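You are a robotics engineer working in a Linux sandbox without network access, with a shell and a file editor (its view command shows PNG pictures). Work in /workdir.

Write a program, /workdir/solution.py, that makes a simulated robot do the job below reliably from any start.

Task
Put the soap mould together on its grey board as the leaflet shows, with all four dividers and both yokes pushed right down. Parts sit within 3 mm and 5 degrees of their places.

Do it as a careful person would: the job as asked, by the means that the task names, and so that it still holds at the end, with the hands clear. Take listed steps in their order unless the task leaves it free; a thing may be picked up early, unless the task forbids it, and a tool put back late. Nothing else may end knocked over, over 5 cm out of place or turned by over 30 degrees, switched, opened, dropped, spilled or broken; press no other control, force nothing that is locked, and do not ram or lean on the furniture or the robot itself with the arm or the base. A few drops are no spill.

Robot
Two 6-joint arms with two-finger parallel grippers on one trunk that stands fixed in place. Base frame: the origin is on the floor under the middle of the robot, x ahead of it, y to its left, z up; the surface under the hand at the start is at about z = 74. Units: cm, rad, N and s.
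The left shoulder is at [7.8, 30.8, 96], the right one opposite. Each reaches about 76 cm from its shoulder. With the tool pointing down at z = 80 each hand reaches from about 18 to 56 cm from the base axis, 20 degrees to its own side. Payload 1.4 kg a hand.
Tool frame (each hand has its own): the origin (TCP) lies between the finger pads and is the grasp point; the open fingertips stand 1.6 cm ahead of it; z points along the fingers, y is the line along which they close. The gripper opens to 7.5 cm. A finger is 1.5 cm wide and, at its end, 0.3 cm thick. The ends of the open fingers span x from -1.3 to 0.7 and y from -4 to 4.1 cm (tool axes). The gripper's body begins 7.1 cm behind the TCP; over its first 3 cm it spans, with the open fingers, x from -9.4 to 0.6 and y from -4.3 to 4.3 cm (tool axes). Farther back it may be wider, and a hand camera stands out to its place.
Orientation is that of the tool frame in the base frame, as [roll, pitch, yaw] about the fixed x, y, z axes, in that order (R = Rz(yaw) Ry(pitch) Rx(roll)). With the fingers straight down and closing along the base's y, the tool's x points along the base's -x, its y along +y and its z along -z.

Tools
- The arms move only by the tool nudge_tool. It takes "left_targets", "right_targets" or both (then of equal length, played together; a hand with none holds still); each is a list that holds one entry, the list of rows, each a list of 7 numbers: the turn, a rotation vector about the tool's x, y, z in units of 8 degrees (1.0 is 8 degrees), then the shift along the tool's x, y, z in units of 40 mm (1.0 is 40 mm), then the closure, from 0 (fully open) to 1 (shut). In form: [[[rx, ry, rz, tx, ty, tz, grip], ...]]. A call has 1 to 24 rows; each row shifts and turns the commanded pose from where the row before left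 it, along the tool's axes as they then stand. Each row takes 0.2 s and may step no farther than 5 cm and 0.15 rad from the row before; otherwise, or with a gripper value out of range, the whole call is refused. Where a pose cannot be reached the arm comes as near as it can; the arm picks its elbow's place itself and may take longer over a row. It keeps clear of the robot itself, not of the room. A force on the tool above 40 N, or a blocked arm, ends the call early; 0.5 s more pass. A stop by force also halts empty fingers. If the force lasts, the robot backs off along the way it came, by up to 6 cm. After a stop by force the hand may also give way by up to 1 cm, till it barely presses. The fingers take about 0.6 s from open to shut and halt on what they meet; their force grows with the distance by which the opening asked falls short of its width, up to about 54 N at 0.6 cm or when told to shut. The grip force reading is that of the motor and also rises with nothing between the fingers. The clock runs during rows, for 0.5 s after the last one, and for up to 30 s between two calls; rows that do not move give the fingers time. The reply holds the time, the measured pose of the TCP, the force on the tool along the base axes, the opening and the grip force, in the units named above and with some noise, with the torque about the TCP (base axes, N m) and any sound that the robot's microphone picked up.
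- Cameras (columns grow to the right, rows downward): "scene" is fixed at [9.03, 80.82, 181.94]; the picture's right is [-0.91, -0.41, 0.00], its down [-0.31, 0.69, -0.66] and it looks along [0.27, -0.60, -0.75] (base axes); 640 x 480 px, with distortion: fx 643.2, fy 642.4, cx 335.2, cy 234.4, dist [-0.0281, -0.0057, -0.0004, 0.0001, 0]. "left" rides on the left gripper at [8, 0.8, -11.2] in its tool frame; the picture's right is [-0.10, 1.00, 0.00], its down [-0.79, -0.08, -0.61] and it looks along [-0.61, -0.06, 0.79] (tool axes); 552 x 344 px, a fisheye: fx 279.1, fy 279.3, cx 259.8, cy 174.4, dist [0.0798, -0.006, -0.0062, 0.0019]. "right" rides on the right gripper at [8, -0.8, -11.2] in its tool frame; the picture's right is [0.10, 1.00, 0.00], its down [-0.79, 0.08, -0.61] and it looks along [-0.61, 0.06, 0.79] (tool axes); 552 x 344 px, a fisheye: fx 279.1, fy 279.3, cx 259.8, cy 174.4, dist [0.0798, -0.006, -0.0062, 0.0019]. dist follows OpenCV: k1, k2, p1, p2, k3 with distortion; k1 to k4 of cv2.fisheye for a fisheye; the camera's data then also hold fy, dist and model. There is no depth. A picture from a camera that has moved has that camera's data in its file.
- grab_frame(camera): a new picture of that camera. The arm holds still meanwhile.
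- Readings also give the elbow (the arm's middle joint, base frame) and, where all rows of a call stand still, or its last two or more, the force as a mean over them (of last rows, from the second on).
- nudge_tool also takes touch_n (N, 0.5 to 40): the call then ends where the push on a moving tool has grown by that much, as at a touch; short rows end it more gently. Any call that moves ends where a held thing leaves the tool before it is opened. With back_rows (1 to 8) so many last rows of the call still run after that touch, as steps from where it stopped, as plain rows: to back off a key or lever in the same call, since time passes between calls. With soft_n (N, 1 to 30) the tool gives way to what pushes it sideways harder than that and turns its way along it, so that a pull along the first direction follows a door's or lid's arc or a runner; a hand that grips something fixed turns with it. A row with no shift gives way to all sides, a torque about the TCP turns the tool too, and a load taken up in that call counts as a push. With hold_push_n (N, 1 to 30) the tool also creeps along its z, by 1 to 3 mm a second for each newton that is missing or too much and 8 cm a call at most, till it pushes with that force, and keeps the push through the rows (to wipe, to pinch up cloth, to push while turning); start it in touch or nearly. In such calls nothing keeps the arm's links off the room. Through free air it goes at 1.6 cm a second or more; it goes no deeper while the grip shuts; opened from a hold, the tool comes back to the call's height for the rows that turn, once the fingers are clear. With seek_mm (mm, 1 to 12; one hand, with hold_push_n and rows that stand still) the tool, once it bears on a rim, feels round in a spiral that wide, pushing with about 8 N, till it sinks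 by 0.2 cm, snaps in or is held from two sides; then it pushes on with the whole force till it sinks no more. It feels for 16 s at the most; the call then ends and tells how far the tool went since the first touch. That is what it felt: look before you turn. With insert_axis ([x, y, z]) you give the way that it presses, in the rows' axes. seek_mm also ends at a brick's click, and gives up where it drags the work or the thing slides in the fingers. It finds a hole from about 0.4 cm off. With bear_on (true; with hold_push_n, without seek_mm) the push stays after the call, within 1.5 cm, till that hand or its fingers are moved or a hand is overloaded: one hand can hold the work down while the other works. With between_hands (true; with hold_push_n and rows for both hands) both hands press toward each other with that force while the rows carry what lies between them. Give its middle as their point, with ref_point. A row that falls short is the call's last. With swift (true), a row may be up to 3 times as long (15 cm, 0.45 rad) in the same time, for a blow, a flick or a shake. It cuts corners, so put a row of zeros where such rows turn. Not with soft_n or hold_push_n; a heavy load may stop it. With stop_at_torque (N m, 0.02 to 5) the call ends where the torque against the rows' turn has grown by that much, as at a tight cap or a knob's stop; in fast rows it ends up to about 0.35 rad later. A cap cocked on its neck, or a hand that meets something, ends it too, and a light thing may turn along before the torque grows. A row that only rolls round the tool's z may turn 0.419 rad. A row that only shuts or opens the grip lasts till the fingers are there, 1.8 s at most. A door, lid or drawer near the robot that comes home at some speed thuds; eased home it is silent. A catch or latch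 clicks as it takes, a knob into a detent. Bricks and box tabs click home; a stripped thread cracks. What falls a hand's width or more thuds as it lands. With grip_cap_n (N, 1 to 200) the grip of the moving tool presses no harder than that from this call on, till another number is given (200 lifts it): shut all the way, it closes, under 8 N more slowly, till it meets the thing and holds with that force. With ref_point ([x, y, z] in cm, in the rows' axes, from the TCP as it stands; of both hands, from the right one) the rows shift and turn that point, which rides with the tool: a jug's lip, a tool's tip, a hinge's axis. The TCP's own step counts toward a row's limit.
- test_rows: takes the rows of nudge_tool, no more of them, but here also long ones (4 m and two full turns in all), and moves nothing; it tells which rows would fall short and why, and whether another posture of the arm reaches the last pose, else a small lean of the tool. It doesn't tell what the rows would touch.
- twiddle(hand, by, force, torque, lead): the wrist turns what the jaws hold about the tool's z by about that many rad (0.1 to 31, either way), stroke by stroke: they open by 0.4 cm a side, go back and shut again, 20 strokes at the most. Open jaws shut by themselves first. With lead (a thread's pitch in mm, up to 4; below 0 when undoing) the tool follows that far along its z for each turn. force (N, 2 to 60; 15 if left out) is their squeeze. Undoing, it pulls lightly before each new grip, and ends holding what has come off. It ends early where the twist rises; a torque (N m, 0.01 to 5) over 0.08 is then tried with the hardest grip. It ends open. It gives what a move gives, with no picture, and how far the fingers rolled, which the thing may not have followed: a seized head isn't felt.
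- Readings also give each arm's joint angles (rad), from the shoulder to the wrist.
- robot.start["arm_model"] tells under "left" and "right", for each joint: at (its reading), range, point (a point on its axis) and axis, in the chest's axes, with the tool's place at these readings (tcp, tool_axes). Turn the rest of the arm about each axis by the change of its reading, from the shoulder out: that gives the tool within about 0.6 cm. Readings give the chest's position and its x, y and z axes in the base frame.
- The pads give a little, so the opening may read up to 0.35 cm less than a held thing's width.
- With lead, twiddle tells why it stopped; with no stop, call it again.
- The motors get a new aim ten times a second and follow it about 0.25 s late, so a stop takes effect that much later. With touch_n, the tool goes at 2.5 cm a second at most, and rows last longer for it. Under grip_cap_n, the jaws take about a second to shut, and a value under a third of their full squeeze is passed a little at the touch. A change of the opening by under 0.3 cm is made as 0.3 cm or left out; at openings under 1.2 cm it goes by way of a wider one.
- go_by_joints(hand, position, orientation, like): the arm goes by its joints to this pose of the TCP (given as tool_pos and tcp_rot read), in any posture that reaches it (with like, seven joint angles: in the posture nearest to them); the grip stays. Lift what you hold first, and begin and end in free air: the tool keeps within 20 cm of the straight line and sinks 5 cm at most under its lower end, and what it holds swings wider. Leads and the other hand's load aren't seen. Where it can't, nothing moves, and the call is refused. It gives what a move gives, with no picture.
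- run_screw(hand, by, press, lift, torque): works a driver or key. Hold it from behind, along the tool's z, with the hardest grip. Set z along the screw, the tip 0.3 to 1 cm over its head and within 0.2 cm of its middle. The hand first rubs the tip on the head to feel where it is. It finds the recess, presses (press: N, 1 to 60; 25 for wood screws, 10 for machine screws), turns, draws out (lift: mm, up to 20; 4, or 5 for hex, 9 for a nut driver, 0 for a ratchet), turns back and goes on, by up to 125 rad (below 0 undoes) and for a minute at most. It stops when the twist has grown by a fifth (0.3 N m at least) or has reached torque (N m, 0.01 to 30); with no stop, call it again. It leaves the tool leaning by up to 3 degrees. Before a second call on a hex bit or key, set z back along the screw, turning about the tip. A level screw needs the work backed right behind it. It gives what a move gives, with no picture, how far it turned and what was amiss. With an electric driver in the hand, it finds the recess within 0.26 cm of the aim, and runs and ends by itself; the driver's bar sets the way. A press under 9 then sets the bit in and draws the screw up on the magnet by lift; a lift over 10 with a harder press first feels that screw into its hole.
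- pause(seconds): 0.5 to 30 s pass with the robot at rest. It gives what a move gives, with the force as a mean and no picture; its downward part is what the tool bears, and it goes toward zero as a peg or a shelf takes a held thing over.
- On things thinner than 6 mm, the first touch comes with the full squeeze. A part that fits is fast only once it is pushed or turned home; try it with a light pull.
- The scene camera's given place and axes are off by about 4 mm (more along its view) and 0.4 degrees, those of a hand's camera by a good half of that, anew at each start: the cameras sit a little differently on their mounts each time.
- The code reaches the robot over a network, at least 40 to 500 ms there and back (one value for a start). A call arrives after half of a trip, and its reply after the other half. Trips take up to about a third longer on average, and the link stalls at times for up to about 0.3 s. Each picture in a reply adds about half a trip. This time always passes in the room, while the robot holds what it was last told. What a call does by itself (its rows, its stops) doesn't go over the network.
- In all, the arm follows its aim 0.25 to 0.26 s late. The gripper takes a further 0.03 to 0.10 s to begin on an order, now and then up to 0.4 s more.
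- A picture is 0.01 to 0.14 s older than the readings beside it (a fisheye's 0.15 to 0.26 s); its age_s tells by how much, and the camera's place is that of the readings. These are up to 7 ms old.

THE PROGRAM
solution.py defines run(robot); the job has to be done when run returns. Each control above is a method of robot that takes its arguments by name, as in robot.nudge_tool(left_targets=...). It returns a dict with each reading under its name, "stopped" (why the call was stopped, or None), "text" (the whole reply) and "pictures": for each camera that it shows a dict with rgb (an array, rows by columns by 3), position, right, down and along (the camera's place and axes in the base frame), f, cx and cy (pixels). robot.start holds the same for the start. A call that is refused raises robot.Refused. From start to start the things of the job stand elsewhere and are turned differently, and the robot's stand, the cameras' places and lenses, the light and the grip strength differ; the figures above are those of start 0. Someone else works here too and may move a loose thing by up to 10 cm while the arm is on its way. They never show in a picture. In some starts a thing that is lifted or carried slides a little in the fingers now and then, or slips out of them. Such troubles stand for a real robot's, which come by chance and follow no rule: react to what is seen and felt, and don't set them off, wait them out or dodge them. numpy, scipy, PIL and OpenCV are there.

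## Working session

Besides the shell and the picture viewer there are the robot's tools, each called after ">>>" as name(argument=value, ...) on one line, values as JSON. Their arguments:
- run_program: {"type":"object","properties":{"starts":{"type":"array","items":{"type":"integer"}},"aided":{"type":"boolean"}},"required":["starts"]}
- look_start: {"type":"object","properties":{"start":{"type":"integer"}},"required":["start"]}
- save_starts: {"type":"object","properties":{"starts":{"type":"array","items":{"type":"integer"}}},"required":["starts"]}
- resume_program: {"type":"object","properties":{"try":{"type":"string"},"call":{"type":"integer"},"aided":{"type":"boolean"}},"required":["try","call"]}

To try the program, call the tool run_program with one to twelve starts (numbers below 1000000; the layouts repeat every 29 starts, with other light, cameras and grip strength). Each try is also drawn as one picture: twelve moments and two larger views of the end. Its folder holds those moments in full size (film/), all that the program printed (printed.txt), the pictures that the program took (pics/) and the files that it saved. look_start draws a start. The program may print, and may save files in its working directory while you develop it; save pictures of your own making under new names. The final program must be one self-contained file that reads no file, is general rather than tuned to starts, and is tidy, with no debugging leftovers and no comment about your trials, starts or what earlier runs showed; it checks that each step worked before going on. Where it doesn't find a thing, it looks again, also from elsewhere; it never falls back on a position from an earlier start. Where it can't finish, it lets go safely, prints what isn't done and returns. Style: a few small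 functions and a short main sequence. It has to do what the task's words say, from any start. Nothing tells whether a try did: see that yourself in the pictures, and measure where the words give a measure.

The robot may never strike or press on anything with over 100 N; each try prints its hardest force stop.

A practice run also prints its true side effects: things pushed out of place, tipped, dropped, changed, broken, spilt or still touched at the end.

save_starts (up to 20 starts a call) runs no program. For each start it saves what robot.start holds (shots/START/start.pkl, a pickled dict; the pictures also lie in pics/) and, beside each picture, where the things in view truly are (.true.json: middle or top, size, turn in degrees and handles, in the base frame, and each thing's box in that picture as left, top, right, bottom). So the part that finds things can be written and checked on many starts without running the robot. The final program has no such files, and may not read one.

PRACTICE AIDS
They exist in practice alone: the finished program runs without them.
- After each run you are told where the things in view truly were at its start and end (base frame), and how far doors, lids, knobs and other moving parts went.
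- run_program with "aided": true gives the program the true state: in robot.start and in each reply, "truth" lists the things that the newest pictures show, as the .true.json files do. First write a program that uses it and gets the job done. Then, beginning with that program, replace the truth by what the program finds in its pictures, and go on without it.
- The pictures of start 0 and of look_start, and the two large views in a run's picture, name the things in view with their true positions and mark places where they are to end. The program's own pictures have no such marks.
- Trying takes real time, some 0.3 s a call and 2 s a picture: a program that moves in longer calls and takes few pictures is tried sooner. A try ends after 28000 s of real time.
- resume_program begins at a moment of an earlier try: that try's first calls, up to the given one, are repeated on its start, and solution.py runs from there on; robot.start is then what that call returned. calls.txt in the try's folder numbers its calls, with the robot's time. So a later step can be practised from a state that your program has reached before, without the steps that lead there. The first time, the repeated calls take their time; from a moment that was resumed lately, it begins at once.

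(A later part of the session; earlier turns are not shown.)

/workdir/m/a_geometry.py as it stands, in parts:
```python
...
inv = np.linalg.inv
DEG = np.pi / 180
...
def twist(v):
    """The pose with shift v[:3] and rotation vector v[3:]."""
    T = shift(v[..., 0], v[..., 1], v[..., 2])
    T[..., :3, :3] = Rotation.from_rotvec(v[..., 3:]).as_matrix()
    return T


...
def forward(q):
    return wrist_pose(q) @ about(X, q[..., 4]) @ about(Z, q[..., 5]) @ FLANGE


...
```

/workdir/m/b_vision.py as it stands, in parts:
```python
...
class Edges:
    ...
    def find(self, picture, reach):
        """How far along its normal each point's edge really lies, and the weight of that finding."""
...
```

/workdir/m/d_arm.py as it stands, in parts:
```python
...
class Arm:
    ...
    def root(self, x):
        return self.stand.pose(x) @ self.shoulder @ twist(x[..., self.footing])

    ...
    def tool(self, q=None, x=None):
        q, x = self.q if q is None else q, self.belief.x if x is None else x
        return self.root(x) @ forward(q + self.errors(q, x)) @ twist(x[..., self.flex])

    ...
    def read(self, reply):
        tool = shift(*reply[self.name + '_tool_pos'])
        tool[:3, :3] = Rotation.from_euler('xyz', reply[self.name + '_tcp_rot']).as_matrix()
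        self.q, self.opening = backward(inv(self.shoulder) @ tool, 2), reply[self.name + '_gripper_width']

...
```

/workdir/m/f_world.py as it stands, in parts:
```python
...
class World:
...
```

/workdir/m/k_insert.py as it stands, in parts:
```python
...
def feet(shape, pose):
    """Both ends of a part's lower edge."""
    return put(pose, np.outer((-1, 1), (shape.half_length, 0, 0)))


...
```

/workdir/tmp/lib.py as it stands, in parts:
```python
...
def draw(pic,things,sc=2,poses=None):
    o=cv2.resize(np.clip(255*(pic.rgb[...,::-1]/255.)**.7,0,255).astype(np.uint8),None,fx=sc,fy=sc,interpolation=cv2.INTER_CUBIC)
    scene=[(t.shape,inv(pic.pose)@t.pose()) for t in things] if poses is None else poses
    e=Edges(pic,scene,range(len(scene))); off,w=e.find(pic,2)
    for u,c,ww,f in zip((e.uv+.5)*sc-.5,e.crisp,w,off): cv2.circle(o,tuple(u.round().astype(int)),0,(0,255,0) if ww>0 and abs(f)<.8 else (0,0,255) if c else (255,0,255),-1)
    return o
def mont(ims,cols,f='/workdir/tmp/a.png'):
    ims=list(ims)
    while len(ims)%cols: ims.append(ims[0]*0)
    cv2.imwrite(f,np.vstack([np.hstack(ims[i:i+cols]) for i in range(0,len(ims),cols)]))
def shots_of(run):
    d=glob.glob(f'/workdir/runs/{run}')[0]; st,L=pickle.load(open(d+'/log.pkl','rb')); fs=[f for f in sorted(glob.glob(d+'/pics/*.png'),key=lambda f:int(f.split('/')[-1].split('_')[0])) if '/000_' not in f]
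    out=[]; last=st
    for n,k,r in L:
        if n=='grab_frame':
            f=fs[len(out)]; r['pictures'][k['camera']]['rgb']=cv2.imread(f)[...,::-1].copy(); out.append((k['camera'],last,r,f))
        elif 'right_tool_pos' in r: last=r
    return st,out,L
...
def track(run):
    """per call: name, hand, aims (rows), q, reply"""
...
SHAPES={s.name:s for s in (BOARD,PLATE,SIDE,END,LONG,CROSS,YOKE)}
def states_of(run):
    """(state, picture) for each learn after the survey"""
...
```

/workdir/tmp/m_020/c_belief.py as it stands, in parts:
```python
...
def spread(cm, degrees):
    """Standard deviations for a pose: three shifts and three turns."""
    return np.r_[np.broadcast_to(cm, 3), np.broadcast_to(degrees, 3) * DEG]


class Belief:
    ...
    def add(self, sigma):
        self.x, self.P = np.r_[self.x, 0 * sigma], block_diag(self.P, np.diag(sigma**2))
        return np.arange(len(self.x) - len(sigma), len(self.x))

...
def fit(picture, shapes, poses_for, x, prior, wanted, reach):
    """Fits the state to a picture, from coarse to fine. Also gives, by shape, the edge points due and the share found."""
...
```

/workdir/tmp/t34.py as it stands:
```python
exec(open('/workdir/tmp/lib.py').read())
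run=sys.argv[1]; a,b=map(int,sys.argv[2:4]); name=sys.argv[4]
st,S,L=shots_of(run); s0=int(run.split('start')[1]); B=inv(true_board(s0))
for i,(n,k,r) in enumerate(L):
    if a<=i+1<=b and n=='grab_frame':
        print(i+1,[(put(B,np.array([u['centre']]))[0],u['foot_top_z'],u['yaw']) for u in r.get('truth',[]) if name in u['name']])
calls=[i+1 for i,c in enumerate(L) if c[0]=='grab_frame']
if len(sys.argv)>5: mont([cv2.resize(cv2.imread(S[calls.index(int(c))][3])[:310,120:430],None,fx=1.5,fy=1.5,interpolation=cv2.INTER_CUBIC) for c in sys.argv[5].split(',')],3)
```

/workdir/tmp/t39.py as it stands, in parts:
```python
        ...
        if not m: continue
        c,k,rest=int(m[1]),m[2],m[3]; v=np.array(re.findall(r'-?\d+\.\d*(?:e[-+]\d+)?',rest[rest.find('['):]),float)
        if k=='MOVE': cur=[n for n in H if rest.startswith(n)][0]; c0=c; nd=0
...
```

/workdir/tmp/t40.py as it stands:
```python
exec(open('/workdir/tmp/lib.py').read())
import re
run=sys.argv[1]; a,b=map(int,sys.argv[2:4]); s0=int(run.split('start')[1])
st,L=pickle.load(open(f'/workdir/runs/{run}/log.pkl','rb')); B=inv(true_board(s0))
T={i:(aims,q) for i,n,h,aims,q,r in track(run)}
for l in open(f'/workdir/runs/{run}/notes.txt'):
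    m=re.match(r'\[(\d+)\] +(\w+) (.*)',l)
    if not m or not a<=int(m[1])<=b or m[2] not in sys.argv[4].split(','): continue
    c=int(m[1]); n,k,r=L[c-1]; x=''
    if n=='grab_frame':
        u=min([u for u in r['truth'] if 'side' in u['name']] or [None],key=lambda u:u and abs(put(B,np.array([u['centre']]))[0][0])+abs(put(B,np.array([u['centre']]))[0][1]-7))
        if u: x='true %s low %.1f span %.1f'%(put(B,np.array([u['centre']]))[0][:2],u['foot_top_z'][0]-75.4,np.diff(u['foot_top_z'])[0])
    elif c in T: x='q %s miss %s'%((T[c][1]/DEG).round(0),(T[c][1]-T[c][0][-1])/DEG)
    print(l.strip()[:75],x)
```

```bash
cd /workdir && python3 tmp/t40.py 021_start61 40 200 SEEN,DIP,sink,SLID | cut -c1-150 | head -70
```

```text
[57]     SEEN [-0.09 -0.3  -0.18 17.4  16.9 ] true [0.1 6.9] low 1.2 span 6.1
[58]   sink 0.5 [-0.53 -0.6  -0.87  4.62  5.27] q [-37.  61.  55.  51. -16. -50.] miss [ 0.24 -0.24 -0.52  1.1  -0.16 -0.23]
[59]   sink -0.15 [-2.03  0.17 -0.27  4.93  3.61] q [-37.  61.  56.  50. -16. -50.] miss [ 0.08 -0.58 -0.69  1.64  0.26 -0.38]
[61]   DIP 1.15 [-2.06 -0.31 -0.38  5.58  3.32] 0 0 true [0.2 6.9] low 0.0 span 6.0
[68]     SEEN [ 0.11  1.09  0.86 13.93 13.44] true [0.1 6.6] low 0.7 span 6.2
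[74]     SEEN [ 1.67  2.57  2.46 15.32 16.97] true [-0.1  6.5] low 0.8 span 6.5
[80]     SEEN [-0.63  0.65 -0.55 15.76 16.4 ] true [-0.   6.8] low 0.9 span 6.3
[81]   sink 0.5 [ 0.06 -1.85 -0.52  7.43  6.39] q [-37.  60.  56.  51. -16. -50.] miss [-0.16 -0.32 -0.1   0.62  0.7  -0.38]
[82]   sink -0.15 [-2.61  0.88 -0.32  6.23  4.97] q [-37.  60.  56.  50. -16. -50.] miss [ 0.04 -0.86 -0.25  1.07 -0.04  0.42]
[84]   DIP 1.15 [-3.09  0.47 -0.68  7.02  4.62] 0 0 true [0.2 6.9] low 0.0 span 6.1
[91]     SEEN [-0.16  0.48  0.55 19.61 19.2 ] true [-0.   6.8] low 1.2 span 6.4
[97]     SEEN [-0.1  -2.45 -0.2  17.16 16.45] true [0.1 6.9] low 0.9 span 6.3
[103]     SEEN [ 0.65 -1.68 -0.32 19.14 18.77] true [-0.   6.9] low 1.1 span 6.4
[104]   sink 0.5 [-1.57  1.23  0.16  9.17  8.56] q [-37.  61.  55.  51. -15. -50.] miss [ 0.07 -0.15 -0.72  1.19  0.14  0.37]
[105]   sink -0.15 [-2.18 -0.43 -0.37  5.39  1.96] q [-37.  61.  56.  50. -16. -50.] miss [-0.29 -0.44 -0.28  0.65 -0.59 -0.2 ]
[107]   DIP 1.15 [-2.21 -1.19 -0.99  8.71  1.23] 0 0 true [0.2 6.9] low 0.0 span 5.7
[113]     SEEN [ 0.49 -0.1  -0.52 18.67 18.01] true [-0.1  6.8] low 1.0 span 6.5
[119]     SEEN [-0.53 -0.69 -0.91 19.49 19.5 ] true [-0.   6.9] low 1.1 span 6.5
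[125]     SEEN [ 1.82  1.6   2.22 13.81 15.48] true [-0.2  6.6] low 0.5 span 6.6
[126]   sink 0.5 [-0.07 -1.   -1.35  9.67  8.85] q [-37.  61.  54.  53. -15. -50.] miss [ 0.08 -0.22 -0.41  0.86  0.52  0.28]
[127]   sink -0.15 [-2.84 -0.71 -0.49  7.94  5.77] q [-37.  61.  55.  52. -15. -50.] miss [ 0.17 -0.68 -0.38  0.88 -0.56 -0.32]
[129]   DIP 1.15 [-3.11 -0.13 -0.11  8.62  6.  ] 0 0.05 true [0.2 6.8] low 0.0 span 6.2
[136]     SEEN [ 1.58  1.92  1.13 14.24 15.33] true [-0.1  6.7] low 0.5 span 6.6
[142]     SEEN [ 0.99 -1.59 -0.29 19.74 19.13] true [-0.   6.8] low 1.0 span 6.5
[148]     SEEN [-0.81 -0.85 -0.1  18.16 17.65] true [-0.   6.9] low 0.8 span 6.6
[149]   sink 0.5 [-1.68  0.58 -0.53  8.92  7.87] q [-37.  61.  54.  53. -15. -50.] miss [-0.11 -0.22 -0.29  0.56  0.04  0.45]
[150]   sink -0.15 [-0.25 -1.46 -1.28  7.88  7.08] q [-37.  62.  54.  53. -15. -50.] miss [-0.12 -0.51 -1.03  1.67 -0.47 -0.47]
[152]   DIP 1.15 [-0.96 -1.54 -1.44  9.39  7.71] 0 -0.05 true [0.1 6.9] low 0.0 span 6.4
[162]   SLID [ 0.05 -0.    0.14 -0.03 -0.02 -0.02] 1 57.0 0.77 true [-0.  7.] low 2.1 span 7.1
[162]     SEEN [-0.6  -3.49 -2.38 37.59 36.23] true [-0.  7.] low 2.1 span 7.1
[168]     SEEN [-1.39 -1.67 -0.88 22.31 20.95] true [-0.   6.9] low 0.7 span 7.0
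[174]     SEEN [ 1.42 -0.12  0.75 15.12 15.61] true [-0.3  6.8] low 0.0 span 7.2
[175]   sink 0.5 [-3.08  1.22 -0.47 12.48  9.39] q [-37.  61.  54.  53. -15. -50.] miss [ 0.25 -0.59 -0.09  0.22 -0.31  0.07]
[177]   DIP 1.15 [-2.2   0.71 -0.65 12.19  8.96] 0.08 0 true [-0.   6.9] low 0.0 span 6.5
[184]     SEEN [ 0.94 -0.16  0.07 14.83 15.73] true [-0.   6.8] low 0.2 span 7.0
[190]     SEEN [ 0.05  0.81  0.74 16.22 16.33] true [-0.   6.8] low 0.4 span 6.9
[193]     SEEN [ 0.73  0.13 -0.02 17.44 17.35] true [-0.   6.8] low 0.5 span 6.9
[194]   sink 0.5 [-1.77  0.2  -0.52 12.01 10.  ] q [-37.  61.  53.  54. -15. -50.] miss [ 0.19 -0.73  0.52 -0.12  0.28 -0.46]
[196]   DIP 1.15 [-2.64  0.05 -0.68 11.75  9.74] -0.08 0 true [0.1 6.9] low 0.0 span 6.7
[200]     SEEN [ 0.27 -0.29 -0.01 16.51 16.04] true [-0.   6.7] low 0.4 span 6.8
```

```bash
cd /workdir && python3 tmp/t40.py 021_start77 80 200 SEEN,DIP,sink,SLID | cut -c1-150 | head -60
```

```text
[98]     SEEN [ 0.57 -0.94 -1.41 18.49 18.32] true [0.2 6.9] low 0.0 span 5.5
[104]     SEEN [-0.51 -2.03 -2.27 16.55 16.09] true [0.2 6.9] low 0.0 span 5.5
[110]     SEEN [ 0.35 -0.47 -0.98 18.34 18.27] true [0.2 6.9] low 0.0 span 5.5
[111]   sink 0.5 [ 1.3  -0.22 -0.17 10.53 10.42] q [-42.  55.  65.  49.  -9. -50.] miss [-0.22 -1.03 -0.58  1.8  -0.28 -0.08]
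[113]   DIP 1.15 [ 1.16  0.33  0.85 10.04 13.06] 0 0 true [0.2 6.9] low 0.0 span 5.5
[119]     SEEN [-1.12  0.59  1.32 18.09 17.97] true [0.2 6.9] low 0.0 span 5.5
[125]     SEEN [ 0.59  0.77  0.26 19.19 21.12] true [0.2 6.9] low 0.0 span 5.5
[131]     SEEN [-0.13 -0.81 -0.56 17.   17.72] true [0.2 6.9] low 0.0 span 5.5
[132]   sink 0.5 [ 1.13 -0.11 -0.59  4.56  4.8 ] q [-42.  55.  65.  48.  -8. -50.] miss [-0.11 -0.83  0.73  0.23 -0.35  0.2 ]
[133]   sink -0.15 [0.69 1.21 1.45 2.68 4.08] q [-42.  55.  65.  47.  -9. -50.] miss [-0.33 -1.31  0.47  0.74  0.4   0.31]
[135]   DIP 1.15 [0.78 0.94 1.29 2.56 5.14] 0 0 true [0.2 6.9] low 0.0 span 5.5
[142]     SEEN [-0.38  0.52  0.96 19.25 19.53] true [0.2 6.9] low 0.0 span 5.5
[148]     SEEN [-1.01 -0.61 -0.35 16.35 16.11] true [0.2 6.9] low 0.0 span 5.5
[151]     SEEN [-0.06  0.51  0.08 17.88 17.62] true [0.2 6.9] low 0.0 span 5.5
[152]   sink 0.5 [0.31 0.73 0.88 6.32 6.89] q [-42.  55.  65.  49.  -8. -50.] miss [-0.05 -1.36  1.17  0.27  0.38 -0.31]
[153]   sink -0.15 [1.09 0.55 0.25 4.19 4.78] q [-42.  55.  65.  48.  -8. -50.] miss [-0.04 -1.76  0.92  0.84  0.17 -0.16]
[155]   DIP 1.15 [0.87 0.94 0.79 4.27 5.58] 0 0 true [0.2 6.9] low 0.0 span 5.5
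[161]     SEEN [-0.51 -0.74  0.04 16.33 15.52] true [0.2 6.9] low 0.0 span 5.5
[167]     SEEN [-0.25 -0.26 -0.57 19.75 19.45] true [0.2 6.9] low 0.0 span 5.5
[170]     SEEN [-0.76 -0.63  0.33 16.62 15.69] true [0.2 6.9] low 0.0 span 5.5
[171]   sink 0.5 [ 1.21  0.31 -0.31  6.92  7.17] q [-42.  56.  64.  49.  -8. -50.] miss [-0.18 -1.32  1.    0.49  0.71  0.6 ]
[172]   sink -0.15 [0.07 0.77 1.39 3.42 3.96] q [-42.  56.  65.  48.  -8. -50.] miss [-0.27 -1.77  1.15  0.66  0.37  0.17]
[174]   DIP 1.15 [0.7  0.9  1.3  2.39 5.84] 0 0.05 true [0.2 6.9] low 0.0 span 5.5
[181]     SEEN [-0.43  0.22  0.52 18.77 18.97] true [0.2 6.9] low 0.0 span 5.5
[187]     SEEN [ 0.66  1.08  0.95 19.35 19.86] true [0.2 6.9] low 0.0 span 5.5
[193]     SEEN [-0.31 -0.57 -0.19 15.47 15.28] true [0.2 6.9] low 0.0 span 5.5
[194]   sink 0.5 [0.1  1.   0.98 5.97 6.97] q [-42.  56.  64.  49.  -8. -50.] miss [-0.11 -2.    2.4  -0.53  0.49  0.47]
[195]   sink -0.15 [1.3  0.69 0.8  4.6  5.03] q [-43.  56.  64.  49.  -8. -50.] miss [ 0.06 -2.31  1.84  0.25 -0.01 -0.25]
[197]   DIP 1.15 [0.82 0.64 0.89 4.66 5.68] 0 -0.05 true [0.2 6.9] low 0.0 span 5.5
```

```bash
cd /workdir && cat > tmp/t41.py <<'E'
exec(open('/workdir/tmp/lib.py').read())
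import re
for d in sorted(sum((glob.glob(f'runs/{a}_start*') for a in sys.argv[1:]),[])):
    run=d.split('/')[1]; cur=None; out=[]
    try: N=open(d+'/notes.txt').readlines()
    except: continue
    for l in N:
        m=re.match(r'\[(\d+)\] +(\w+) (.*)',l)
        if not m: continue
        if m[2]=='MOVE':
            cur=[m[3].split(' c')[0][5:],0,[]] if m[3].startswith('side') else None
            if cur: out.append(cur)
        if cur and m[2]=='DIP': cur[1]+=1
        if cur and m[2]=='load':
            v=np.array(re.findall(r'-?\d+\.\d*(?:e[-+]\d+)?',m[3][m[3].find('['):m[3].find(']')]),float); cur[2].append(v[4])
    print(run,' | '.join('%s d%d %s'%(a,b,np.round(c[:4]+c[-1:],1)) for a,b,c in out))
E
python3 tmp/t41.py 020 021
```

```text
020_start29 L6.0/35 in5 d1 [0.  0.4 0.4 0.4 0.4] | R9.0/15 t-10 d1 [ 0.   0.2 -1.2 -0.8 -1.7]
020_start30 L6.0/35 in3 d7 [0.4 0.3 0.3 2.7 4.8] | R9.0/20 d0 [] | R6.0/15 d2 [-0.5 -0.4 -0.4 -0.3 -0. ]
020_start31 L9.0/20 d9 [ 0.2  0.4  1.8  1.2 -0.3] | L9.0/0 d5 [-0.1 -0.   0.2  0.4 -0.5]
020_start32 L9.0/10 d2 [-0.6 -0.9 -1.1 -1.5 -2.7]
020_start34 L6.0/35 in5 d2 [0.3 0.2 0.2 0.2 0.2] | L9.0/5 d2 [ 0.1  0.2  0.1 -0.  -1.2]
020_start35 R9.0/10 d1 [-0.3 -0.1 -0.   0.   0.1] | R9.0/0 d1 [0.3 0.1 1.2 1.3 2. ]
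020_start38 L9.0/15 d1 [-1.3 -1.7 -1.9 -2.2 -3.3]
020_start42 L6.0/30 tight in7 d2 [-0. -0. -0. -0. -5.]
020_start46 L6.0/10 d1 [ 0.2  0.2  0.  -0.  -0.3] | L9.0/0 d2 [ 0.7  0.9  1.   0.9 -0.3]
020_start52 R9.0/5 d1 [0.  0.4 0.5 0.6 0.8] | R9.0/0 d1 [ 0.5  0.5 -0.2  0.1  1. ]
020_start55 L9.0/0 d3 [-0.4 -0.5 -0.6 -0.5 -6. ]
021_start58 L6.0/40 in5 d6 [ 0.3  0.4  0.4  0.4 -1.2] | R9.0/25 t-10 d1 [-0.5 -0.3 -0.3 -0.2 -0.4]
021_start59 L6.0/35 in5 d2 [ 0.1  0.1  0.1  0.2 -0.1] | R9.0/25 d1 [ 0.  -0.1 -0.1 -0.2 -0.2]
021_start61 L9.0/20 d12 [-0.7 -0.9 -1.  -1.2 -3.4] | L6.0/10 d1 [0.  0.1 0.1 0.1 0.1] | L9.0/5 d7 [-0.   0.1  0.2  0.2 -1.9]
021_start62 L7.5/45 d11 [-0.1 -0.1 -0.2 -0.1  7. ] | L9.0/10 d1 [-0.  -0.  -0.  -0.1 -0.3]
021_start64 R9.0/15 d1 [-0.9 -0.5 -0.5 -0.5 -0.3] | R9.0/10 d1 [-0.2  0.1  0.1  0.2  0.4]
021_start67 L9.0/25 d1 [-0.2 -0.2 -0.3 -0.2 -0.1] | L9.0/5 d5 [-0.2 -0.2 -0.2  8.6 10.8]
021_start69 R9.0/5 t10 d3 [ 0.3  0.4 -0.2 -0.2  1.5] | L9.0/0 d7 [-0.3 -0.1 -0.1  0.2 -5.5]
021_start71 L6.0/40 shallow tight in5 d1 [0.1 0.2 0.2 0.2 0.3] | L9.0/15 d2 [ 0.2  0.2  0.4 -0.7 -1.1]
021_start77 R6.0/30 in3 d1 [0.  0.1 0.4 0.5 0.5] | L9.0/15 d12 [-0.3 -0.4 -0.6 -0.6 -4.7]
021_start82 L6.0/35 in7 d2 [0.3 0.3 4.  4.  9.8] | L9.0/15 d1 [-0.2 -0.3 -0.2 -0.3 -0.5]
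021_start84 L9.0/5 d1 [-0.5 -0.6 -0.7 -0.7 -0.3] | R9.0/5 d1 [-0.   0.2  0.2  0.2  0.2]
021_start85 L7.5/45 d0 [] | L6.0/40 d0 [] | L7.5/45 d0 [] | L6.0/40 d2 [0.2 0.  0.4 0.5 0.8] | L9.0/10 d10 [-0.4 -0.3 -0.3 -0.2 -7.2]
```

```bash
cd /workdir && sed -i "s/abs(put(B,np.array(\[u\['centre'\]\]))\[0\]\[1\]-7))/abs(put(B,np.array([u['centre']]))[0][1]-float(sys.argv[5] if len(sys.argv)>5 else 7)))/" tmp/t40.py && sed -i "s/x='true %s low %.1f span %.1f'%(put(B,np.array(\[u\['centre'\]\]))\[0\]\[:2\],/x='true %s low %.1f span %.1f'%(put(B,np.array([u['centre']]))[0]-(0,0,4.15),/" tmp/t40.py; for a in "021_start77 80 180" "021_start85 152 260" "021_start69 116 228"; do echo == $a; python3 tmp/t40.py $a SEEN,DIP,SLID -7 | cut -c1-130 | head -22; done
```

```text
== 021_start77 80 180
[98]     SEEN [ 0.57 -0.94 -1.41 18.49 18.32] true [ 0.1  -7.    1.75] low 1.6 span 5.8
[104]     SEEN [-0.51 -2.03 -2.27 16.55 16.09] true [-0.   -7.1   1.45] low 1.3 span 5.9
[110]     SEEN [ 0.35 -0.47 -0.98 18.34 18.27] true [ 0.1  -7.    1.65] low 1.5 span 5.9
[113]   DIP 1.15 [ 1.16  0.33  0.85 10.04 13.06] 0 0 true [ 0.2  -6.9   0.95] low 0.9 span 5.6
[119]     SEEN [-1.12  0.59  1.32 18.09 17.97] true [-0.   -6.8   1.55] low 1.3 span 6.0
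[125]     SEEN [ 0.59  0.77  0.26 19.19 21.12] true [ 0.2  -6.9   1.75] low 1.6 span 5.8
[131]     SEEN [-0.13 -0.81 -0.56 17.   17.72] true [ 0.1  -7.    1.45] low 1.3 span 5.8
[135]   DIP 1.15 [0.78 0.94 1.29 2.56 5.14] 0 0 true [ 0.2  -6.8   0.15] low 0.0 span 5.7
[142]     SEEN [-0.38  0.52  0.96 19.25 19.53] true [ 0.1  -6.9   1.65] low 1.4 span 6.0
[148]     SEEN [-1.01 -0.61 -0.35 16.35 16.11] true [-0.   -7.    1.25] low 1.0 span 6.1
[151]     SEEN [-0.06  0.51  0.08 17.88 17.62] true [ 0.1  -6.9   1.45] low 1.2 span 6.0
[155]   DIP 1.15 [0.87 0.94 0.79 4.27 5.58] 0 0 true [ 0.2  -6.8   0.15] low 0.0 span 5.9
[161]     SEEN [-0.51 -0.74  0.04 16.33 15.52] true [ 0.1  -6.9   1.25] low 0.9 span 6.2
[167]     SEEN [-0.25 -0.26 -0.57 19.75 19.45] true [ 0.1  -6.9   1.55] low 1.3 span 6.1
[170]     SEEN [-0.76 -0.63  0.33 16.62 15.69] true [ 0.1  -6.9   1.25] low 0.9 span 6.2
[174]   DIP 1.15 [0.7  0.9  1.3  2.39 5.84] 0 0.05 true [ 0.2  -6.8   0.05] low 0.0 span 5.7
== 021_start85 152 260
[170]     SEEN [ 0.42 -1.05  0.24 19.87 19.73] true [ 0.1  -7.    1.85] low 1.8 span 5.7
[176]     SEEN [-0.11 -1.41 -1.68 17.82 16.97] true [ 0.1  -7.1   1.65] low 1.5 span 5.8
[182]     SEEN [ 0.01 -0.85 -0.2  17.7  16.85] true [ 0.1  -7.    1.65] low 1.5 span 5.7
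[185]   DIP 1.15 [ 0.63  1.44  0.48  9.69 11.8 ] 0 0 true [ 0.2  -6.9   0.95] low 1.0 span 5.5
[189]     SEEN [ 0.6  -0.18  0.1  16.22 16.59] true [ 0.2  -6.9   1.55] low 1.5 span 5.6
[193]   DIP 1.15 [ 1.15  1.04  1.47  3.51 10.87] 0 0 true [ 0.1  -6.8   0.65] low 0.3 span 6.2
[203]   SLID [ 0.2   0.    0.56 -0.01  0.13 -0.  ] 6 32.0 0.88 true [-0.2  -6.9   2.15] low 1.9 span 6.0
[203]     SEEN [-2.7   0.16 -0.4  24.2  22.06] true [-0.2  -6.9   2.15] low 1.9 span 6.0
[209]     SEEN [ 0.05  0.45 -1.21 17.06 16.44] true [ 0.1  -7.    1.55] low 1.5 span 5.7
[215]     SEEN [ 0.12  0.36 -0.8  18.35 17.28] true [ 0.1  -7.    1.65] low 1.6 span 5.7
[219]   DIP 1.15 [1.26 0.51 0.4  1.02 8.78] 0 0 true [ 0.1  -6.9   0.45] low 0.0 span 6.4
[226]     SEEN [-0.8   0.01  0.06 16.78 16.37] true [ 0.1  -6.9   1.55] low 1.5 span 5.7
[230]   DIP 1.15 [0.08 0.99 1.58 1.45 8.35] 0 0.05 true [ 0.1  -6.8   0.45] low 0.0 span 6.4
[237]     SEEN [-0.84 -2.03 -0.82 15.24 14.29] true [ 0.1  -7.1   1.45] low 1.4 span 5.6
[243]     SEEN [-0.76 -1.86 -1.28 13.36 12.92] true [ 0.1  -7.1   1.25] low 1.2 span 5.6
[249]     SEEN [ 1.23  0.7   0.38 17.97 19.05] true [ 0.2  -6.9   1.75] low 1.7 span 5.7
[253]   DIP 1.15 [1.37 1.12 0.8  2.62 9.95] 0 -0.05 true [ 0.2  -6.9   0.55] low 0.1 span 6.5
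[260]     SEEN [ 1.04 -0.29  0.4  18.49 19.7 ] true [ 0.3  -6.9   1.85] low 1.7 span 5.8
== 021_start69 116 228
[134]     SEEN [-0.25 -1.05 -2.05 16.7  16.54] true [ 0.1  -7.1   1.65] low 1.6 span 5.6
[137]     SEEN [-0.86 -0.18  0.26 17.93 16.1 ] true [ 0.2  -7.    1.75] low 1.7 span 5.6
[141]     SEEN [-0.64  0.19  0.11 18.71 17.36] true [ 0.2  -7.    1.85] low 1.8 span 5.6
[145]   DIP 1.15 [-1.07  1.02  0.94  2.18  6.35] 0 0 true [ 0.2  -6.9   0.55] low 0.1 span 6.4
[152]     SEEN [ 0.14 -0.53 -0.68 17.24 16.12] true [ 0.2  -7.    1.75] low 1.6 span 5.8
[155]     SEEN [ 0.19  0.05 -0.51 18.49 18.71] true [ 0.2  -7.    1.95] low 1.7 span 6.0
[158]     SEEN [-0.   -0.59 -0.53 17.9  17.16] true [ 0.2  -7.    1.85] low 1.6 span 6.0
[162]   DIP 1.15 [ 0.24  0.65 -0.08  2.33  6.21] 0 0 true [ 0.2  -6.9   0.55] low 0.1 span 6.4
[169]     SEEN [ 0.09 -0.17 -0.58 16.99 16.29] true [ 0.2  -7.    1.75] low 1.5 span 6.0
[173]     SEEN [-0.21 -0.44 -0.54 16.83 17.78] true [ 0.1  -7.    1.85] low 1.5 span 6.1
[179]     SEEN [ 0.34 -0.28  0.16 18.02 17.81] true [ 0.2  -6.9   1.85] low 1.6 span 6.0
[183]   DIP 1.15 [0.18 0.61 0.34 2.11 5.85] 0 0 true [ 0.2  -6.9   0.45] low 0.0 span 6.5
[190]     SEEN [-0.26 -0.18 -0.43 17.61 17.48] true [ 0.2  -6.9   1.85] low 1.6 span 6.1
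[194]   DIP 1.15 [0.87 0.59 0.79 4.46 7.4 ] 0 0.05 true [ 0.2  -6.8   0.65] low 0.2 span 6.4
[199]     SEEN [ 0.22 -0.18 -0.09 16.66 17.81] true [ 0.2  -7.    1.75] low 1.5 span 6.0
[203]   DIP 1.15 [0.98 0.19 0.27 2.78 8.05] 0 -0.05 true [ 0.2  -6.9   0.55] low 0.1 span 6.4
[210]     SEEN [ 0.6  -0.13  0.13 16.77 18.75] true [ 0.3  -7.    1.75] low 1.6 span 5.9
[214]   DIP 1.15 [0.23 0.35 0.13 3.61 7.27] 0.08 0 true [ 0.1  -6.9   0.55] low 0.2 span 6.2
[219]     SEEN [ 0.17 -0.    0.26 16.5  18.63] true [-0.   -6.9   1.75] low 1.5 span 5.9
[223]   DIP 1.15 [-0.89  0.17  0.16  1.29  0.23] -0.08 0 true [ 0.1  -6.9   0.05] low 0.0 span 5.6
```

```bash
cd /workdir && grep -E "^\[5[3-9][0-9]\]" runs/021_start61/notes.txt | cut -c1-150 | head -30; python3 tmp/t34.py 021_start61 530 560 "mould end" | cut -c1-220
```

```text
[532]   LEFT side 251.0 0.94 [ 0.02  0.13  0.32  0.26  0.09 -0.09]
[532]   LEFT side 259.0 0.89 [-0.85 -0.25  0.35 -0.55 -0.08 -0.06]
[532]   LEFT end 60.0 1.0 [-0.3  -0.31  0.15  0.82 -0.38 -0.27]
[532] MOVE end R4.8/10 c1
[535]   seen 193.0 0.81 [-0.05 -0.    0.01  0.01 -0.01 -0.  ]
[538]   seen 125.0 0.89 [-0.01 -0.03 -0.    0.03 -0.01  0.11]
[539]   down [ 0.02  0.05 -0.02  0.09  0.08  0.1 ]
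[543]   load 84.0 0.76 open 1.33 [ 0.04  0.03 -0.05 -0.15 -0.25  0.07] 0.0
[547]   load 81.0 0.23 open 1.3 [ 0.02  0.04 -0.02 -0.18 -0.28  0.11] 0.16
[550]   load 81.0 0.26 open 1.3 [ 0.02  0.04 -0.02 -0.18 -0.28  0.11] 0.14
[550]   SLID [0. 0. 0. 0. 0. 0.] 6 82.0 0.24
[552]     miss [ 2.54  0.44  0.99 64.5  65.02]
[553]     miss [ 1.21  1.74  1.62 64.99 64.99]
[554]     miss [ 0.29  1.18  1.29 64.69 64.96]
[555]     miss [ 0.88  0.73  0.33 64.47 64.33]
[557]   load 76.0 0.17 open 1.3 [ 0.1   0.03  0.21 -0.14 -0.97  0.14] 0.24
[560]   load 83.0 0.16 open 1.3 [ 0.11  0.03  0.2  -0.1  -1.19  0.18] 0.17
[560]   SLID [ 0.08  0.    0.15  0.03 -2.25  0.05] 6 87.0 0.24
[560]     SEEN [ 1.48 -0.92 -1.4  70.19 63.67]
[561]     miss [-0.48 -0.37  0.28 61.65 61.37]
[563]   load 70.0 0.3 open 1.3 [ 0.2   0.03  0.32 -0.04 -4.32  0.29] 0.15
[566]   load 79.0 0.25 open 1.3 [ 0.2   0.03  0.33 -0.01 -4.5   0.36] 0.12
[566]   SLID [0.1  0.   0.05 0.03 0.24 0.06] 6 80.0 0.25
[566]     SEEN [-0.52 -0.34 -0.24 74.37 72.14]
[567]     miss [ 0.16 -0.46  0.22 62.29 61.79]
[569]   load 79.0 0.33 open 1.3 [ 0.32  0.03  0.42  0.05 -3.96  0.46] 0.09
[572]   load 82.0 0.33 open 1.3 [ 0.32  0.03  0.42  0.05 -3.95  0.5 ] 0.16
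[572]   SLID [ 0.06 -0.    0.01  0.01  0.24  0.04] 6 73.0 0.33
[572]     SEEN [ 0.24  0.29  0.48 68.49 69.46]
[573]   sink 4.85 [ 0.63 -0.8  -1.23 60.48 59.99]
532 [(array([ 9.9, -0.1,  4.1]), [75.4, 80.9], -90.0), (array([28. , -6.3,  2.7]), [74.0, 79.5], -11.0)]
535 [(array([ 9.9, -0.1,  4.1]), [75.4, 80.9], -90.0), (array([28. , -6.3,  2.7]), [74.0, 79.5], -11.0)]
538 [(array([ 9.9, -0.1,  4.1]), [75.4, 80.9], -90.0), (array([28. , -6.3,  2.7]), [74.0, 79.5], -11.0)]
543 [(array([ 9.9, -0.1,  4.1]), [75.4, 80.9], -90.0), (array([28.1, -6. ,  8.4]), [79.6, 85.1], -11.0)]
547 [(array([ 9.8, -0.1,  4.1]), [75.4, 80.9], -90.0), (array([-8.4,  1.9, 11.9]), [80.8, 91.0], 87.0)]
550 [(array([ 9.8, -0.1,  4.1]), [75.4, 80.9], -90.0), (array([-8.5,  1.7, 13.2]), [82.1, 92.3], 88.0)]
557 [(array([ 9.8, -0.1,  4.1]), [75.4, 80.9], -90.0), (array([-9.9, -0.9,  7. ]), [75.3, 86.7], 89.0)]
560 [(array([ 9.8, -0.1,  4.1]), [75.4, 80.9], -90.0), (array([-9.9, -0.8,  7.6]), [75.9, 87.3], 89.0)]
```

```bash
cd /workdir && cat > tmp/t42.py <<'E'
exec(open('/workdir/tmp/lib.py').read())
run=sys.argv[1]; c=int(sys.argv[2])
st,S,L=shots_of(run)
class R: start=st
w=World(R)
ss=[s for s,p in states_of(run) if s['call']<c][-1]
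a=[a for a in w.arms if a.name==ss['arm']][0]
held=[t for t in ss['things'] if t[4]][0]
T=track(run); prev=[t for t in T if t[0]<=ss['call']][-1]
tool0=ss['eye']@inv(a.mount); root=tool0@inv(forward(prev[4])); own=inv(tool0)@held[1]
for i,n,h,aims,q,r in T:
    if c<=i<=c+1:
        print(i,n,r['text'][:400].replace('\n',' | '))
        for qq in aims: P=root@forward(qq)@own; print(feet(SHAPES[held[0]],P).ravel())
E
python3 tmp/t42.py 021_start61 544
```

```text
544 nudge_tool t: 817.1 | left_tool_pos: [25.14, 35.05, 101.38] | left_tcp_rot: [-3.136, 0.021, -2.869] | left_ft_force: [0.3, -0.7, -0.8] | left_torque: [-0.02, -0.01, -0.03] | left_gripper_width: 3.25 | left_grip_force: 0.0 | left_joint angles: [-0.264, -0.126, 0.0, 1.806, 1.44, 1.566, 0.007] | left_elbow: [4.68, 29.72, 122.2] | right_tool_pos: [40.9, -1.35, 90.24] | right_tcp_rot: [-3.089, 0.211, 3.044] | right_ft_force: [-2.5, -4
[34.67 -6.85  6.51 21.81 -4.36  6.44]
[34.25 -7.41  6.08 21.35 -5.12  6.11]
[33.28 -8.07  7.59 20.28 -6.44  7.63]
[32.34 -8.84  9.01 19.27 -7.89  9.07]
[31.44 -9.72 10.34 18.35 -9.46 10.41]
[31.49 -9.29 10.09 18.39 -9.02 10.17]
[30.29 -7.05 10.59 17.22 -7.89 10.7 ]
[28.91 -4.88 11.01 15.96 -6.84 11.15]
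[27.35 -2.82 11.36 14.62 -5.87 11.53]
[25.62 -0.86 11.63 13.19 -5.   11.83]
[23.72  0.96 11.83 11.69 -4.22 12.06]
[21.68  2.64 11.95 10.13 -3.54 12.21]
[19.49  4.17 12.    8.51 -2.98 12.29]
[17.17  5.53 11.98  6.85 -2.53 12.3 ]
[14.74  6.7  11.89  5.14 -2.21 12.24]
[12.21  7.68 11.73  3.41 -2.02 12.11]
[ 9.6   8.46 11.5   1.66 -1.95 11.92]
[ 6.93  9.04 11.21 -0.09 -2.02 11.66]
[ 4.21  9.39 10.86 -1.84 -2.22 11.33]
[ 1.46  9.53 10.45 -3.57 -2.56 10.95]
[ 1.17 10.   10.53 -3.84 -2.1  10.88]
[-1.14  9.39  9.79 -5.13 -3.08 10.16]
[-3.43  8.65  9.04 -6.38 -4.11  9.43]
[-5.69  7.78  8.29 -7.58 -5.18  8.69]
[-7.92  6.78  7.53 -8.74 -6.29  7.94]
545 nudge_tool t: 817.9 | left_tool_pos: [25.14, 35.04, 101.38] | left_tcp_rot: [-3.136, 0.021, -2.869] | left_ft_force: [0.6, 0.3, -0.4] | left_torque: [-0.04, -0.04, -0.02] | left_gripper_width: 3.25 | left_grip_force: 0.0 | left_joint angles: [-0.264, -0.126, 0.0, 1.806, 1.44, 1.566, 0.007] | left_elbow: [4.68, 29.72, 122.2] | right_tool_pos: [40.38, 1.53, 89.9] | right_tcp_rot: [-3.128, 0.239, 3.122] | right_ft_force: [-0.6, -2.5
[-7.92  6.78  7.53 -8.74 -6.29  7.94]
[-10.11   5.65   6.77  -9.85  -7.44   7.19]
```

```bash
cd /workdir && cat > tmp/t43.py <<'E'
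exec(open('/workdir/tmp/lib.py').read())
run=sys.argv[1]; calls=list(map(int,sys.argv[2].split(','))); done=set(); ims=[]
for s,pic in states_of(run):
    if s['call'] not in calls or s['call'] in done: continue
    done.add(s['call'])
    p=pic(); i=[k for k,t in enumerate(s['things']) if t[4]][0]; tool=inv(p.arm.mount); own=inv(tool)@s['scene'][i][1]
    shapes=[a for a,b in s['scene']]
    def poses_for(x):
        P=np.array([np.broadcast_to(b,x.shape[:-1]+(4,4)) for a,b in s['scene']]); P[i]=tool@twist(x)@own; return P
    best=[]
    for drop in (0,.6,1.2):
        row=[]
        for pitch in range(-36,37,6):
            x0=np.r_[-own[:3,Z]*drop,0,pitch*DEG,0]; t=time.time()
            x,H,due,match=fit(p,shapes,poses_for,x0,(x0,np.diag(spread((.25,.05,.4),(.3,5,.3))**-2)),[i],12)
            row.append('%.2f/%d@%d'%(match[i],due[i],x[4]/DEG)); best.append((match[i]*min(1,due[i]/40),tuple(x)))
        print(s['call'],drop,' '.join(row),round(time.time()-t,2))
    x=np.array(max(best)[1]); print(x/spread(1,1))
    ims.append(draw(p,None,2,list(zip(shapes,poses_for(x))))[:600,250:800])
mont(ims,2)
E
python3 tmp/t43.py 021_start61 547,550
```

```text
547 0 0.39/59@-34 0.44/59@-30 0.42/69@-24 0.29/78@-17 0.31/80@-12 0.31/75@-5 0.27/83@0 0.35/81@5 0.32/79@11 0.28/72@16 0.24/59@23 0.31/86@30 0.34/85@36 0.03
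547 0.6 0.32/56@-36 0.40/63@-29 0.29/76@-23 0.28/82@-17 0.32/84@-12 0.41/76@-5 0.35/85@0 0.38/80@5 0.31/81@10 0.34/80@17 0.27/84@22 0.22/88@29 0.35/94@36 0.03
547 1.2 0.30/57@-35 0.27/60@-29 0.28/75@-22 0.28/87@-17 0.25/87@-12 0.28/82@-5 0.28/88@1 0.40/83@7 0.48/86@14 0.43/82@18 0.45/91@24 0.38/80@28 0.27/90@35 0.03
[ 0.49  0.01  1.21  0.01 14.2   0.06]
550 0 0.43/60@-34 0.39/61@-30 0.41/71@-24 0.26/80@-18 0.30/81@-11 0.25/76@-6 0.31/85@0 0.31/84@6 0.28/80@13 0.31/72@15 0.28/67@24 0.34/85@30 0.39/79@36 0.02
550 0.6 0.30/56@-37 0.41/64@-29 0.38/71@-24 0.22/86@-18 0.26/82@-10 0.26/84@-4 0.27/85@0 0.39/82@5 0.35/84@13 0.36/84@17 0.29/89@24 0.26/88@29 0.42/95@37 0.02
550 1.2 0.22/60@-35 0.14/64@-29 0.22/74@-23 0.21/85@-17 0.26/88@-12 0.25/81@-5 0.29/86@1 0.36/89@9 0.44/93@13 0.38/86@17 0.38/94@23 0.32/79@29 0.31/97@36 0.03
[ 0.48  0.02  1.3   0.02 13.85  0.1 ]
```

View /workdir/tmp/a.png

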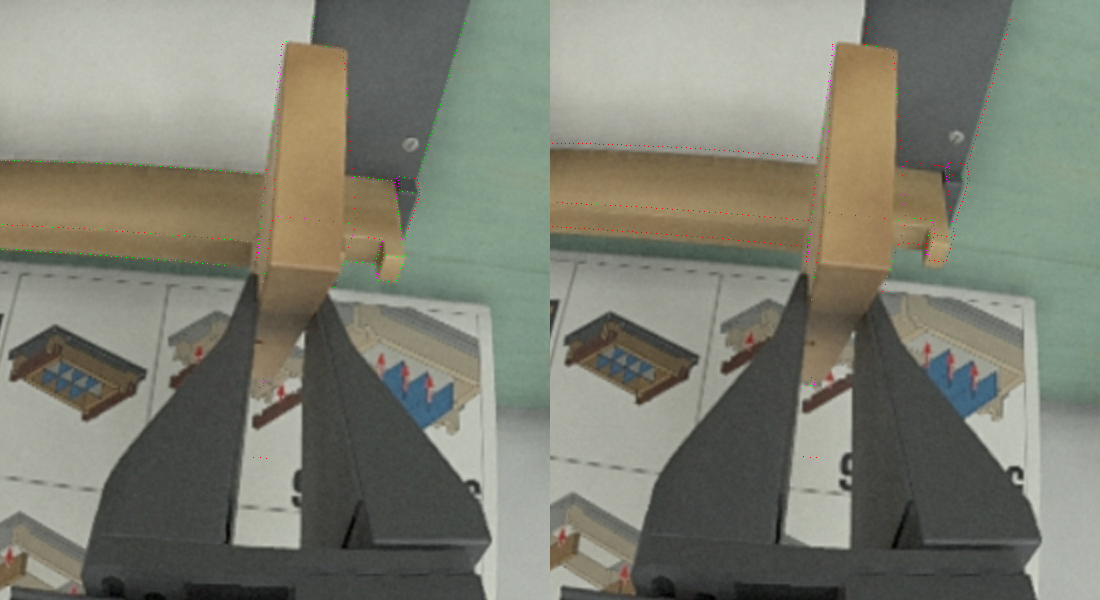

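```bash
cd /workdir && cat > tmp/t43.py <<'E'
exec(open('/workdir/tmp/lib.py').read())
run=sys.argv[1]; calls=list(map(int,sys.argv[2].split(','))); done=set(); ims=[]
for s,pic in states_of(run):
    if s['call'] not in calls or s['call'] in done: continue
    done.add(s['call'])
    p=pic(); i=[k for k,t in enumerate(s['things']) if t[4]][0]; tool=inv(p.arm.mount); own=inv(tool)@s['scene'][i][1]
    shapes=[a for a,b in s['scene']]
    def poses_for(x):
        P=np.array([np.broadcast_to(b,x.shape[:-1]+(4,4)) for a,b in s['scene']]); P[i]=tool@twist(x)@own; return P
    best=[]
    for dx,drop,pitch in product((-1,-.5,0,.5,1),(-1.2,-.6,0,.6,1.2),range(12,37,6)):
            x0=np.r_[-own[:3,Z]*drop+own[:3,X]*dx,0,pitch*DEG,0]; t=time.time()
            x,H,due,match=fit(p,shapes,poses_for,x0,(x0,np.diag(spread((.4,.05,.4),(.3,5,.3))**-2)),[i],12)
            best.append((match[i]*min(1,due[i]/40),tuple(x),(dx,drop,pitch)))
    for b in sorted(best)[::-1][:8]: print(round(b[0],2),np.array(b[1])/spread(1,1),b[2])
    x=np.array(max(best)[1]); print(own)
    ims.append(draw(p,None,2,list(zip(shapes,poses_for(x))))[:600,250:800])
mont(ims,2)
E
python3 tmp/t43.py 021_start61 547,550
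```

```text
0.49 [-0.82  0.    0.78 -0.03 30.48  0.  ] (-1, 0.6, 30)
0.48 [ 0.47  0.    1.22 -0.01 17.11  0.06] (0.5, 1.2, 18)
0.47 [ 0.53  0.01  1.11  0.05 12.76  0.07] (0.5, 1.2, 12)
0.45 [-0.93 -0.01  0.16 -0.01 25.16 -0.01] (-1, 0, 24)
0.45 [-0.99 -0.01  0.84 -0.03 35.38 -0.05] (-1, 0.6, 36)
0.45 [ 0.5   0.01  1.2  -0.   14.25  0.05] (0, 1.2, 12)
0.44 [ 0.97 -0.03 -1.25 -0.04 35.07 -0.08] (1, -1.2, 36)
0.44 [ 0.47 -0.02  1.29 -0.1  23.58 -0.06] (0.5, 1.2, 24)
[[ 0.99  0.   -0.17 -1.02]
 [ 0.   -1.   -0.    0.28]
 [-0.17  0.   -0.99  3.8 ]
 [ 0.    0.    0.    1.  ]]
0.44 [ 0.51  0.03  1.25  0.03 12.44  0.11] (0.5, 1.2, 12)
0.44 [ 0.79 -0.    0.57  0.15 36.36  0.15] (0.5, 0.6, 36)
0.44 [ 0.77  0.01  0.86  0.13 36.91  0.12] (1, 1.2, 36)
0.43 [-0.87  0.    0.82 -0.06 31.22 -0.01] (-1, 0.6, 30)
0.43 [ 0.48  0.03  1.3   0.01 13.85  0.1 ] (0, 1.2, 12)
0.43 [ 0.83  0.    0.36  0.09 37.04  0.1 ] (1, 0.6, 36)
0.42 [ 0.69  0.01  1.    0.18 34.77  0.13] (0.5, 1.2, 36)
0.42 [-0.39 -0.03  1.44  0.08 38.47 -0.05] (-0.5, 1.2, 36)
[[ 0.99  0.   -0.17 -1.02]
 [ 0.   -1.   -0.    0.28]
 [-0.17  0.   -0.99  3.8 ]
 [ 0.    0.    0.    1.  ]]
```

View /workdir/tmp/a.png

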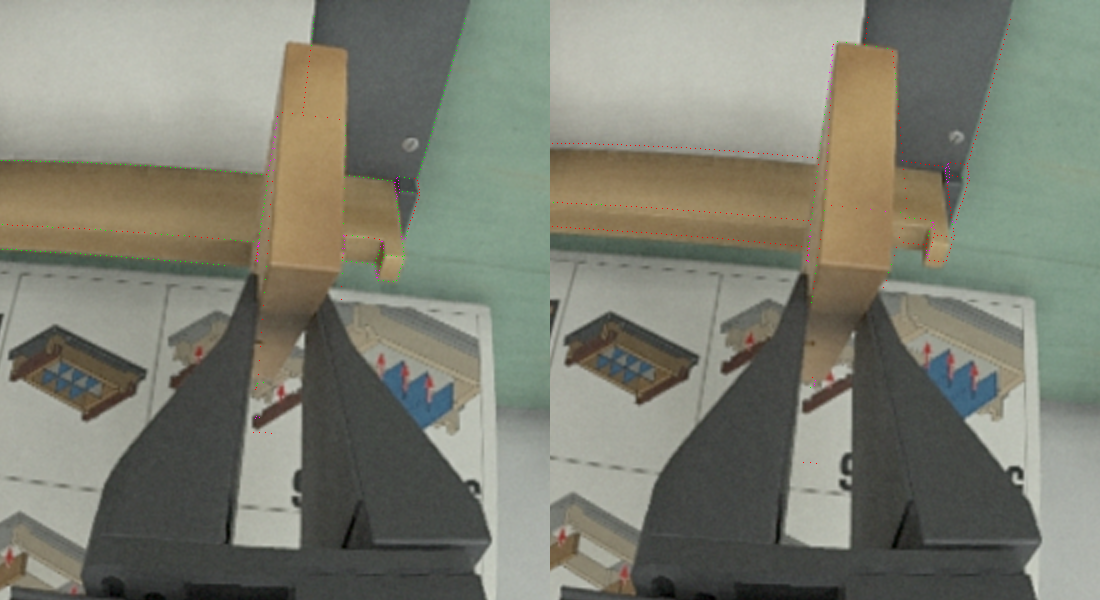

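```bash
cd /workdir && for f in runs/02[01]_*/notes.txt; do awk -v f=$f '/MOVE/{p=$3" "$4} /SLID/{print substr(f,6,11),p,$0}' $f; done | sed 's/  */ /g' | cut -c1-130 | awk '{print}' | grep -v "021_start61 end"
```

```text
020_start29 side R9.0/15 [96] SLID [-0.05 0. -0.19 -0. -2.1 -0. ]
020_start30 side L6.0/35 [58] SLID [0. 0. 0. 0. 2.8 0. ]
020_start30 side L6.0/35 [129] SLID [0. 0. 0. 0. 2.1 0. ]
020_start30 end R4.8/-5 [331] SLID [-0.03 0. 0.3 0. 2.8 0. ]
020_start30 end R3.3/15 [411] SLID [ 0.07 0. -0.12 0. 2.8 0. ]
020_start31 side L9.0/20 [51] SLID [-0.31 -0. 0.32 0. 2.8 0. ]
020_start35 side R9.0/0 [85] SLID [-0.1 -0. 0. 0. 0. 0. ]
020_start35 end R4.8/-10 [262] SLID [-0.05 0. 0.29 0. 2.1 0. ]
020_start42 side L6.0/30 [75] SLID [ 0.36 -0. 0.02 -0. -3.5 -0. ]
020_start46 end R4.8/5 [224] SLID [ 0.1 0. -0.01 0. 0. 0. ]
020_start52 side R9.0/0 [93] SLID [-0.2 -0. 0. -0. -0.7 -0. ]
020_start55 side L9.0/0 [89] SLID [-0.09 -0. -0.2 -0. -4.9 -0. ]
020_start55 side L9.0/0 [113] SLID [0.08 0. 0.21 0. 1.4 0. ]
020_start55 side L9.0/0 [123] SLID [0.09 0. 0.11 0. 0.7 0. ]
021_start58 side L6.0/40 [77] SLID [-0.08 0. 0.22 0.04 -1.65 0.02] 6 89.0 0.69
021_start58 side L6.0/40 [99] SLID [ 0.05 0.01 -0.13 0.03 1.29 0.07] 1 106.0 0.91
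021_start58 yoke R6.0/10 [518] SLID [ 0. -0. -0. 0.04 -0.81 -0.03] 1 105.0 0.73
021_start61 side L9.0/20 [162] SLID [ 0.05 -0. 0.14 -0.03 -0.02 -0.02] 1 57.0 0.77
021_start61 side L9.0/20 [285] SLID [ 0.02 0. 0.18 -0.02 5.09 -0.04] 6 63.0 0.84
021_start62 side L7.5/45 [51] SLID [-0.02 0. -0.02 0.01 -0.19 0. ] 6 82.0 0.4
021_start62 side L7.5/45 [58] SLID [-0.03 0. 0. 0.04 3.61 -0.03] 6 28.0 1.0
021_start62 side L7.5/45 [161] SLID [-0.08 -0. -0.04 -0.01 2.29 -0. ] 1 29.0 0.97
021_start62 end R4.8/25 [390] SLID [ 0.11 -0. 0.3 0.01 2.84 -0.07] 1 44.0 0.95
021_start64 yoke R6.0/5 [372] SLID [ 0.01 0.01 0.03 -0.06 -0.82 -0.03] 1 83.0 0.81
021_start67 side L9.0/5 [91] SLID [-0.24 0. 0.07 0.04 8.48 0.05] 6 105.0 0.54
021_start67 yoke R6.0/5 [502] SLID [ 0.03 -0. -0.01 0.03 -0.51 -0.02] 1 44.0 1.0
021_start69 side R9.0/5 [52] SLID [-0.1 -0. -0.05 0.07 -0.62 0.03] 1 70.0 0.81
021_start69 side R9.0/5 [59] SLID [-0.13 -0.01 0. 0.03 1.5 0.04] 6 58.0 0.78
021_start69 end R4.8/-15 [252] SLID [ 0.03 -0. 0.06 -0. -0.36 0.01] 6 27.0 0.48
021_start69 long divider [323] SLID [-0.09 0. 0.23 -0.04 2.98 -0.09] 1 73.0 0.79
021_start71 yoke R6.0/10 [500] SLID [ 0.02 -0. -0.05 0.03 -0.91 0. ] 1 84.0 0.89
021_start82 side L6.0/35 [51] SLID [ 0.12 0. -0.01 -0.02 3.48 -0.01] 6 107.0 0.88
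021_start82 side L6.0/35 [58] SLID [-0.01 0. 0.01 0.03 2.85 -0.01] 6 78.0 0.97
021_start82 side L6.0/35 [67] SLID [-0.02 -0. 0.03 -0. 2.8 -0.01] 6 73.0 1.0
021_start82 end R4.8/0 [173] SLID [ 0.03 0. -0.06 -0.03 -0.53 -0.02] 1 47.0 0.83
021_start82 end R4.8/25 [204] SLID [-0.01 0. 0.1 0.05 2.73 0.01] 1 33.0 0.94
021_start82 end R4.8/25 [219] SLID [ 0.11 0. 0.21 0.01 2.32 -0.01] 1 39.0 0.82
021_start85 side L9.0/10 [203] SLID [ 0.2 0. 0.56 -0.01 0.13 -0. ] 6 32.0 0.88
021_start85 cross divider [500] SLID [-0.12 0. -0.19 0.09 0.01 0.13] 1 40.0 0.8
```

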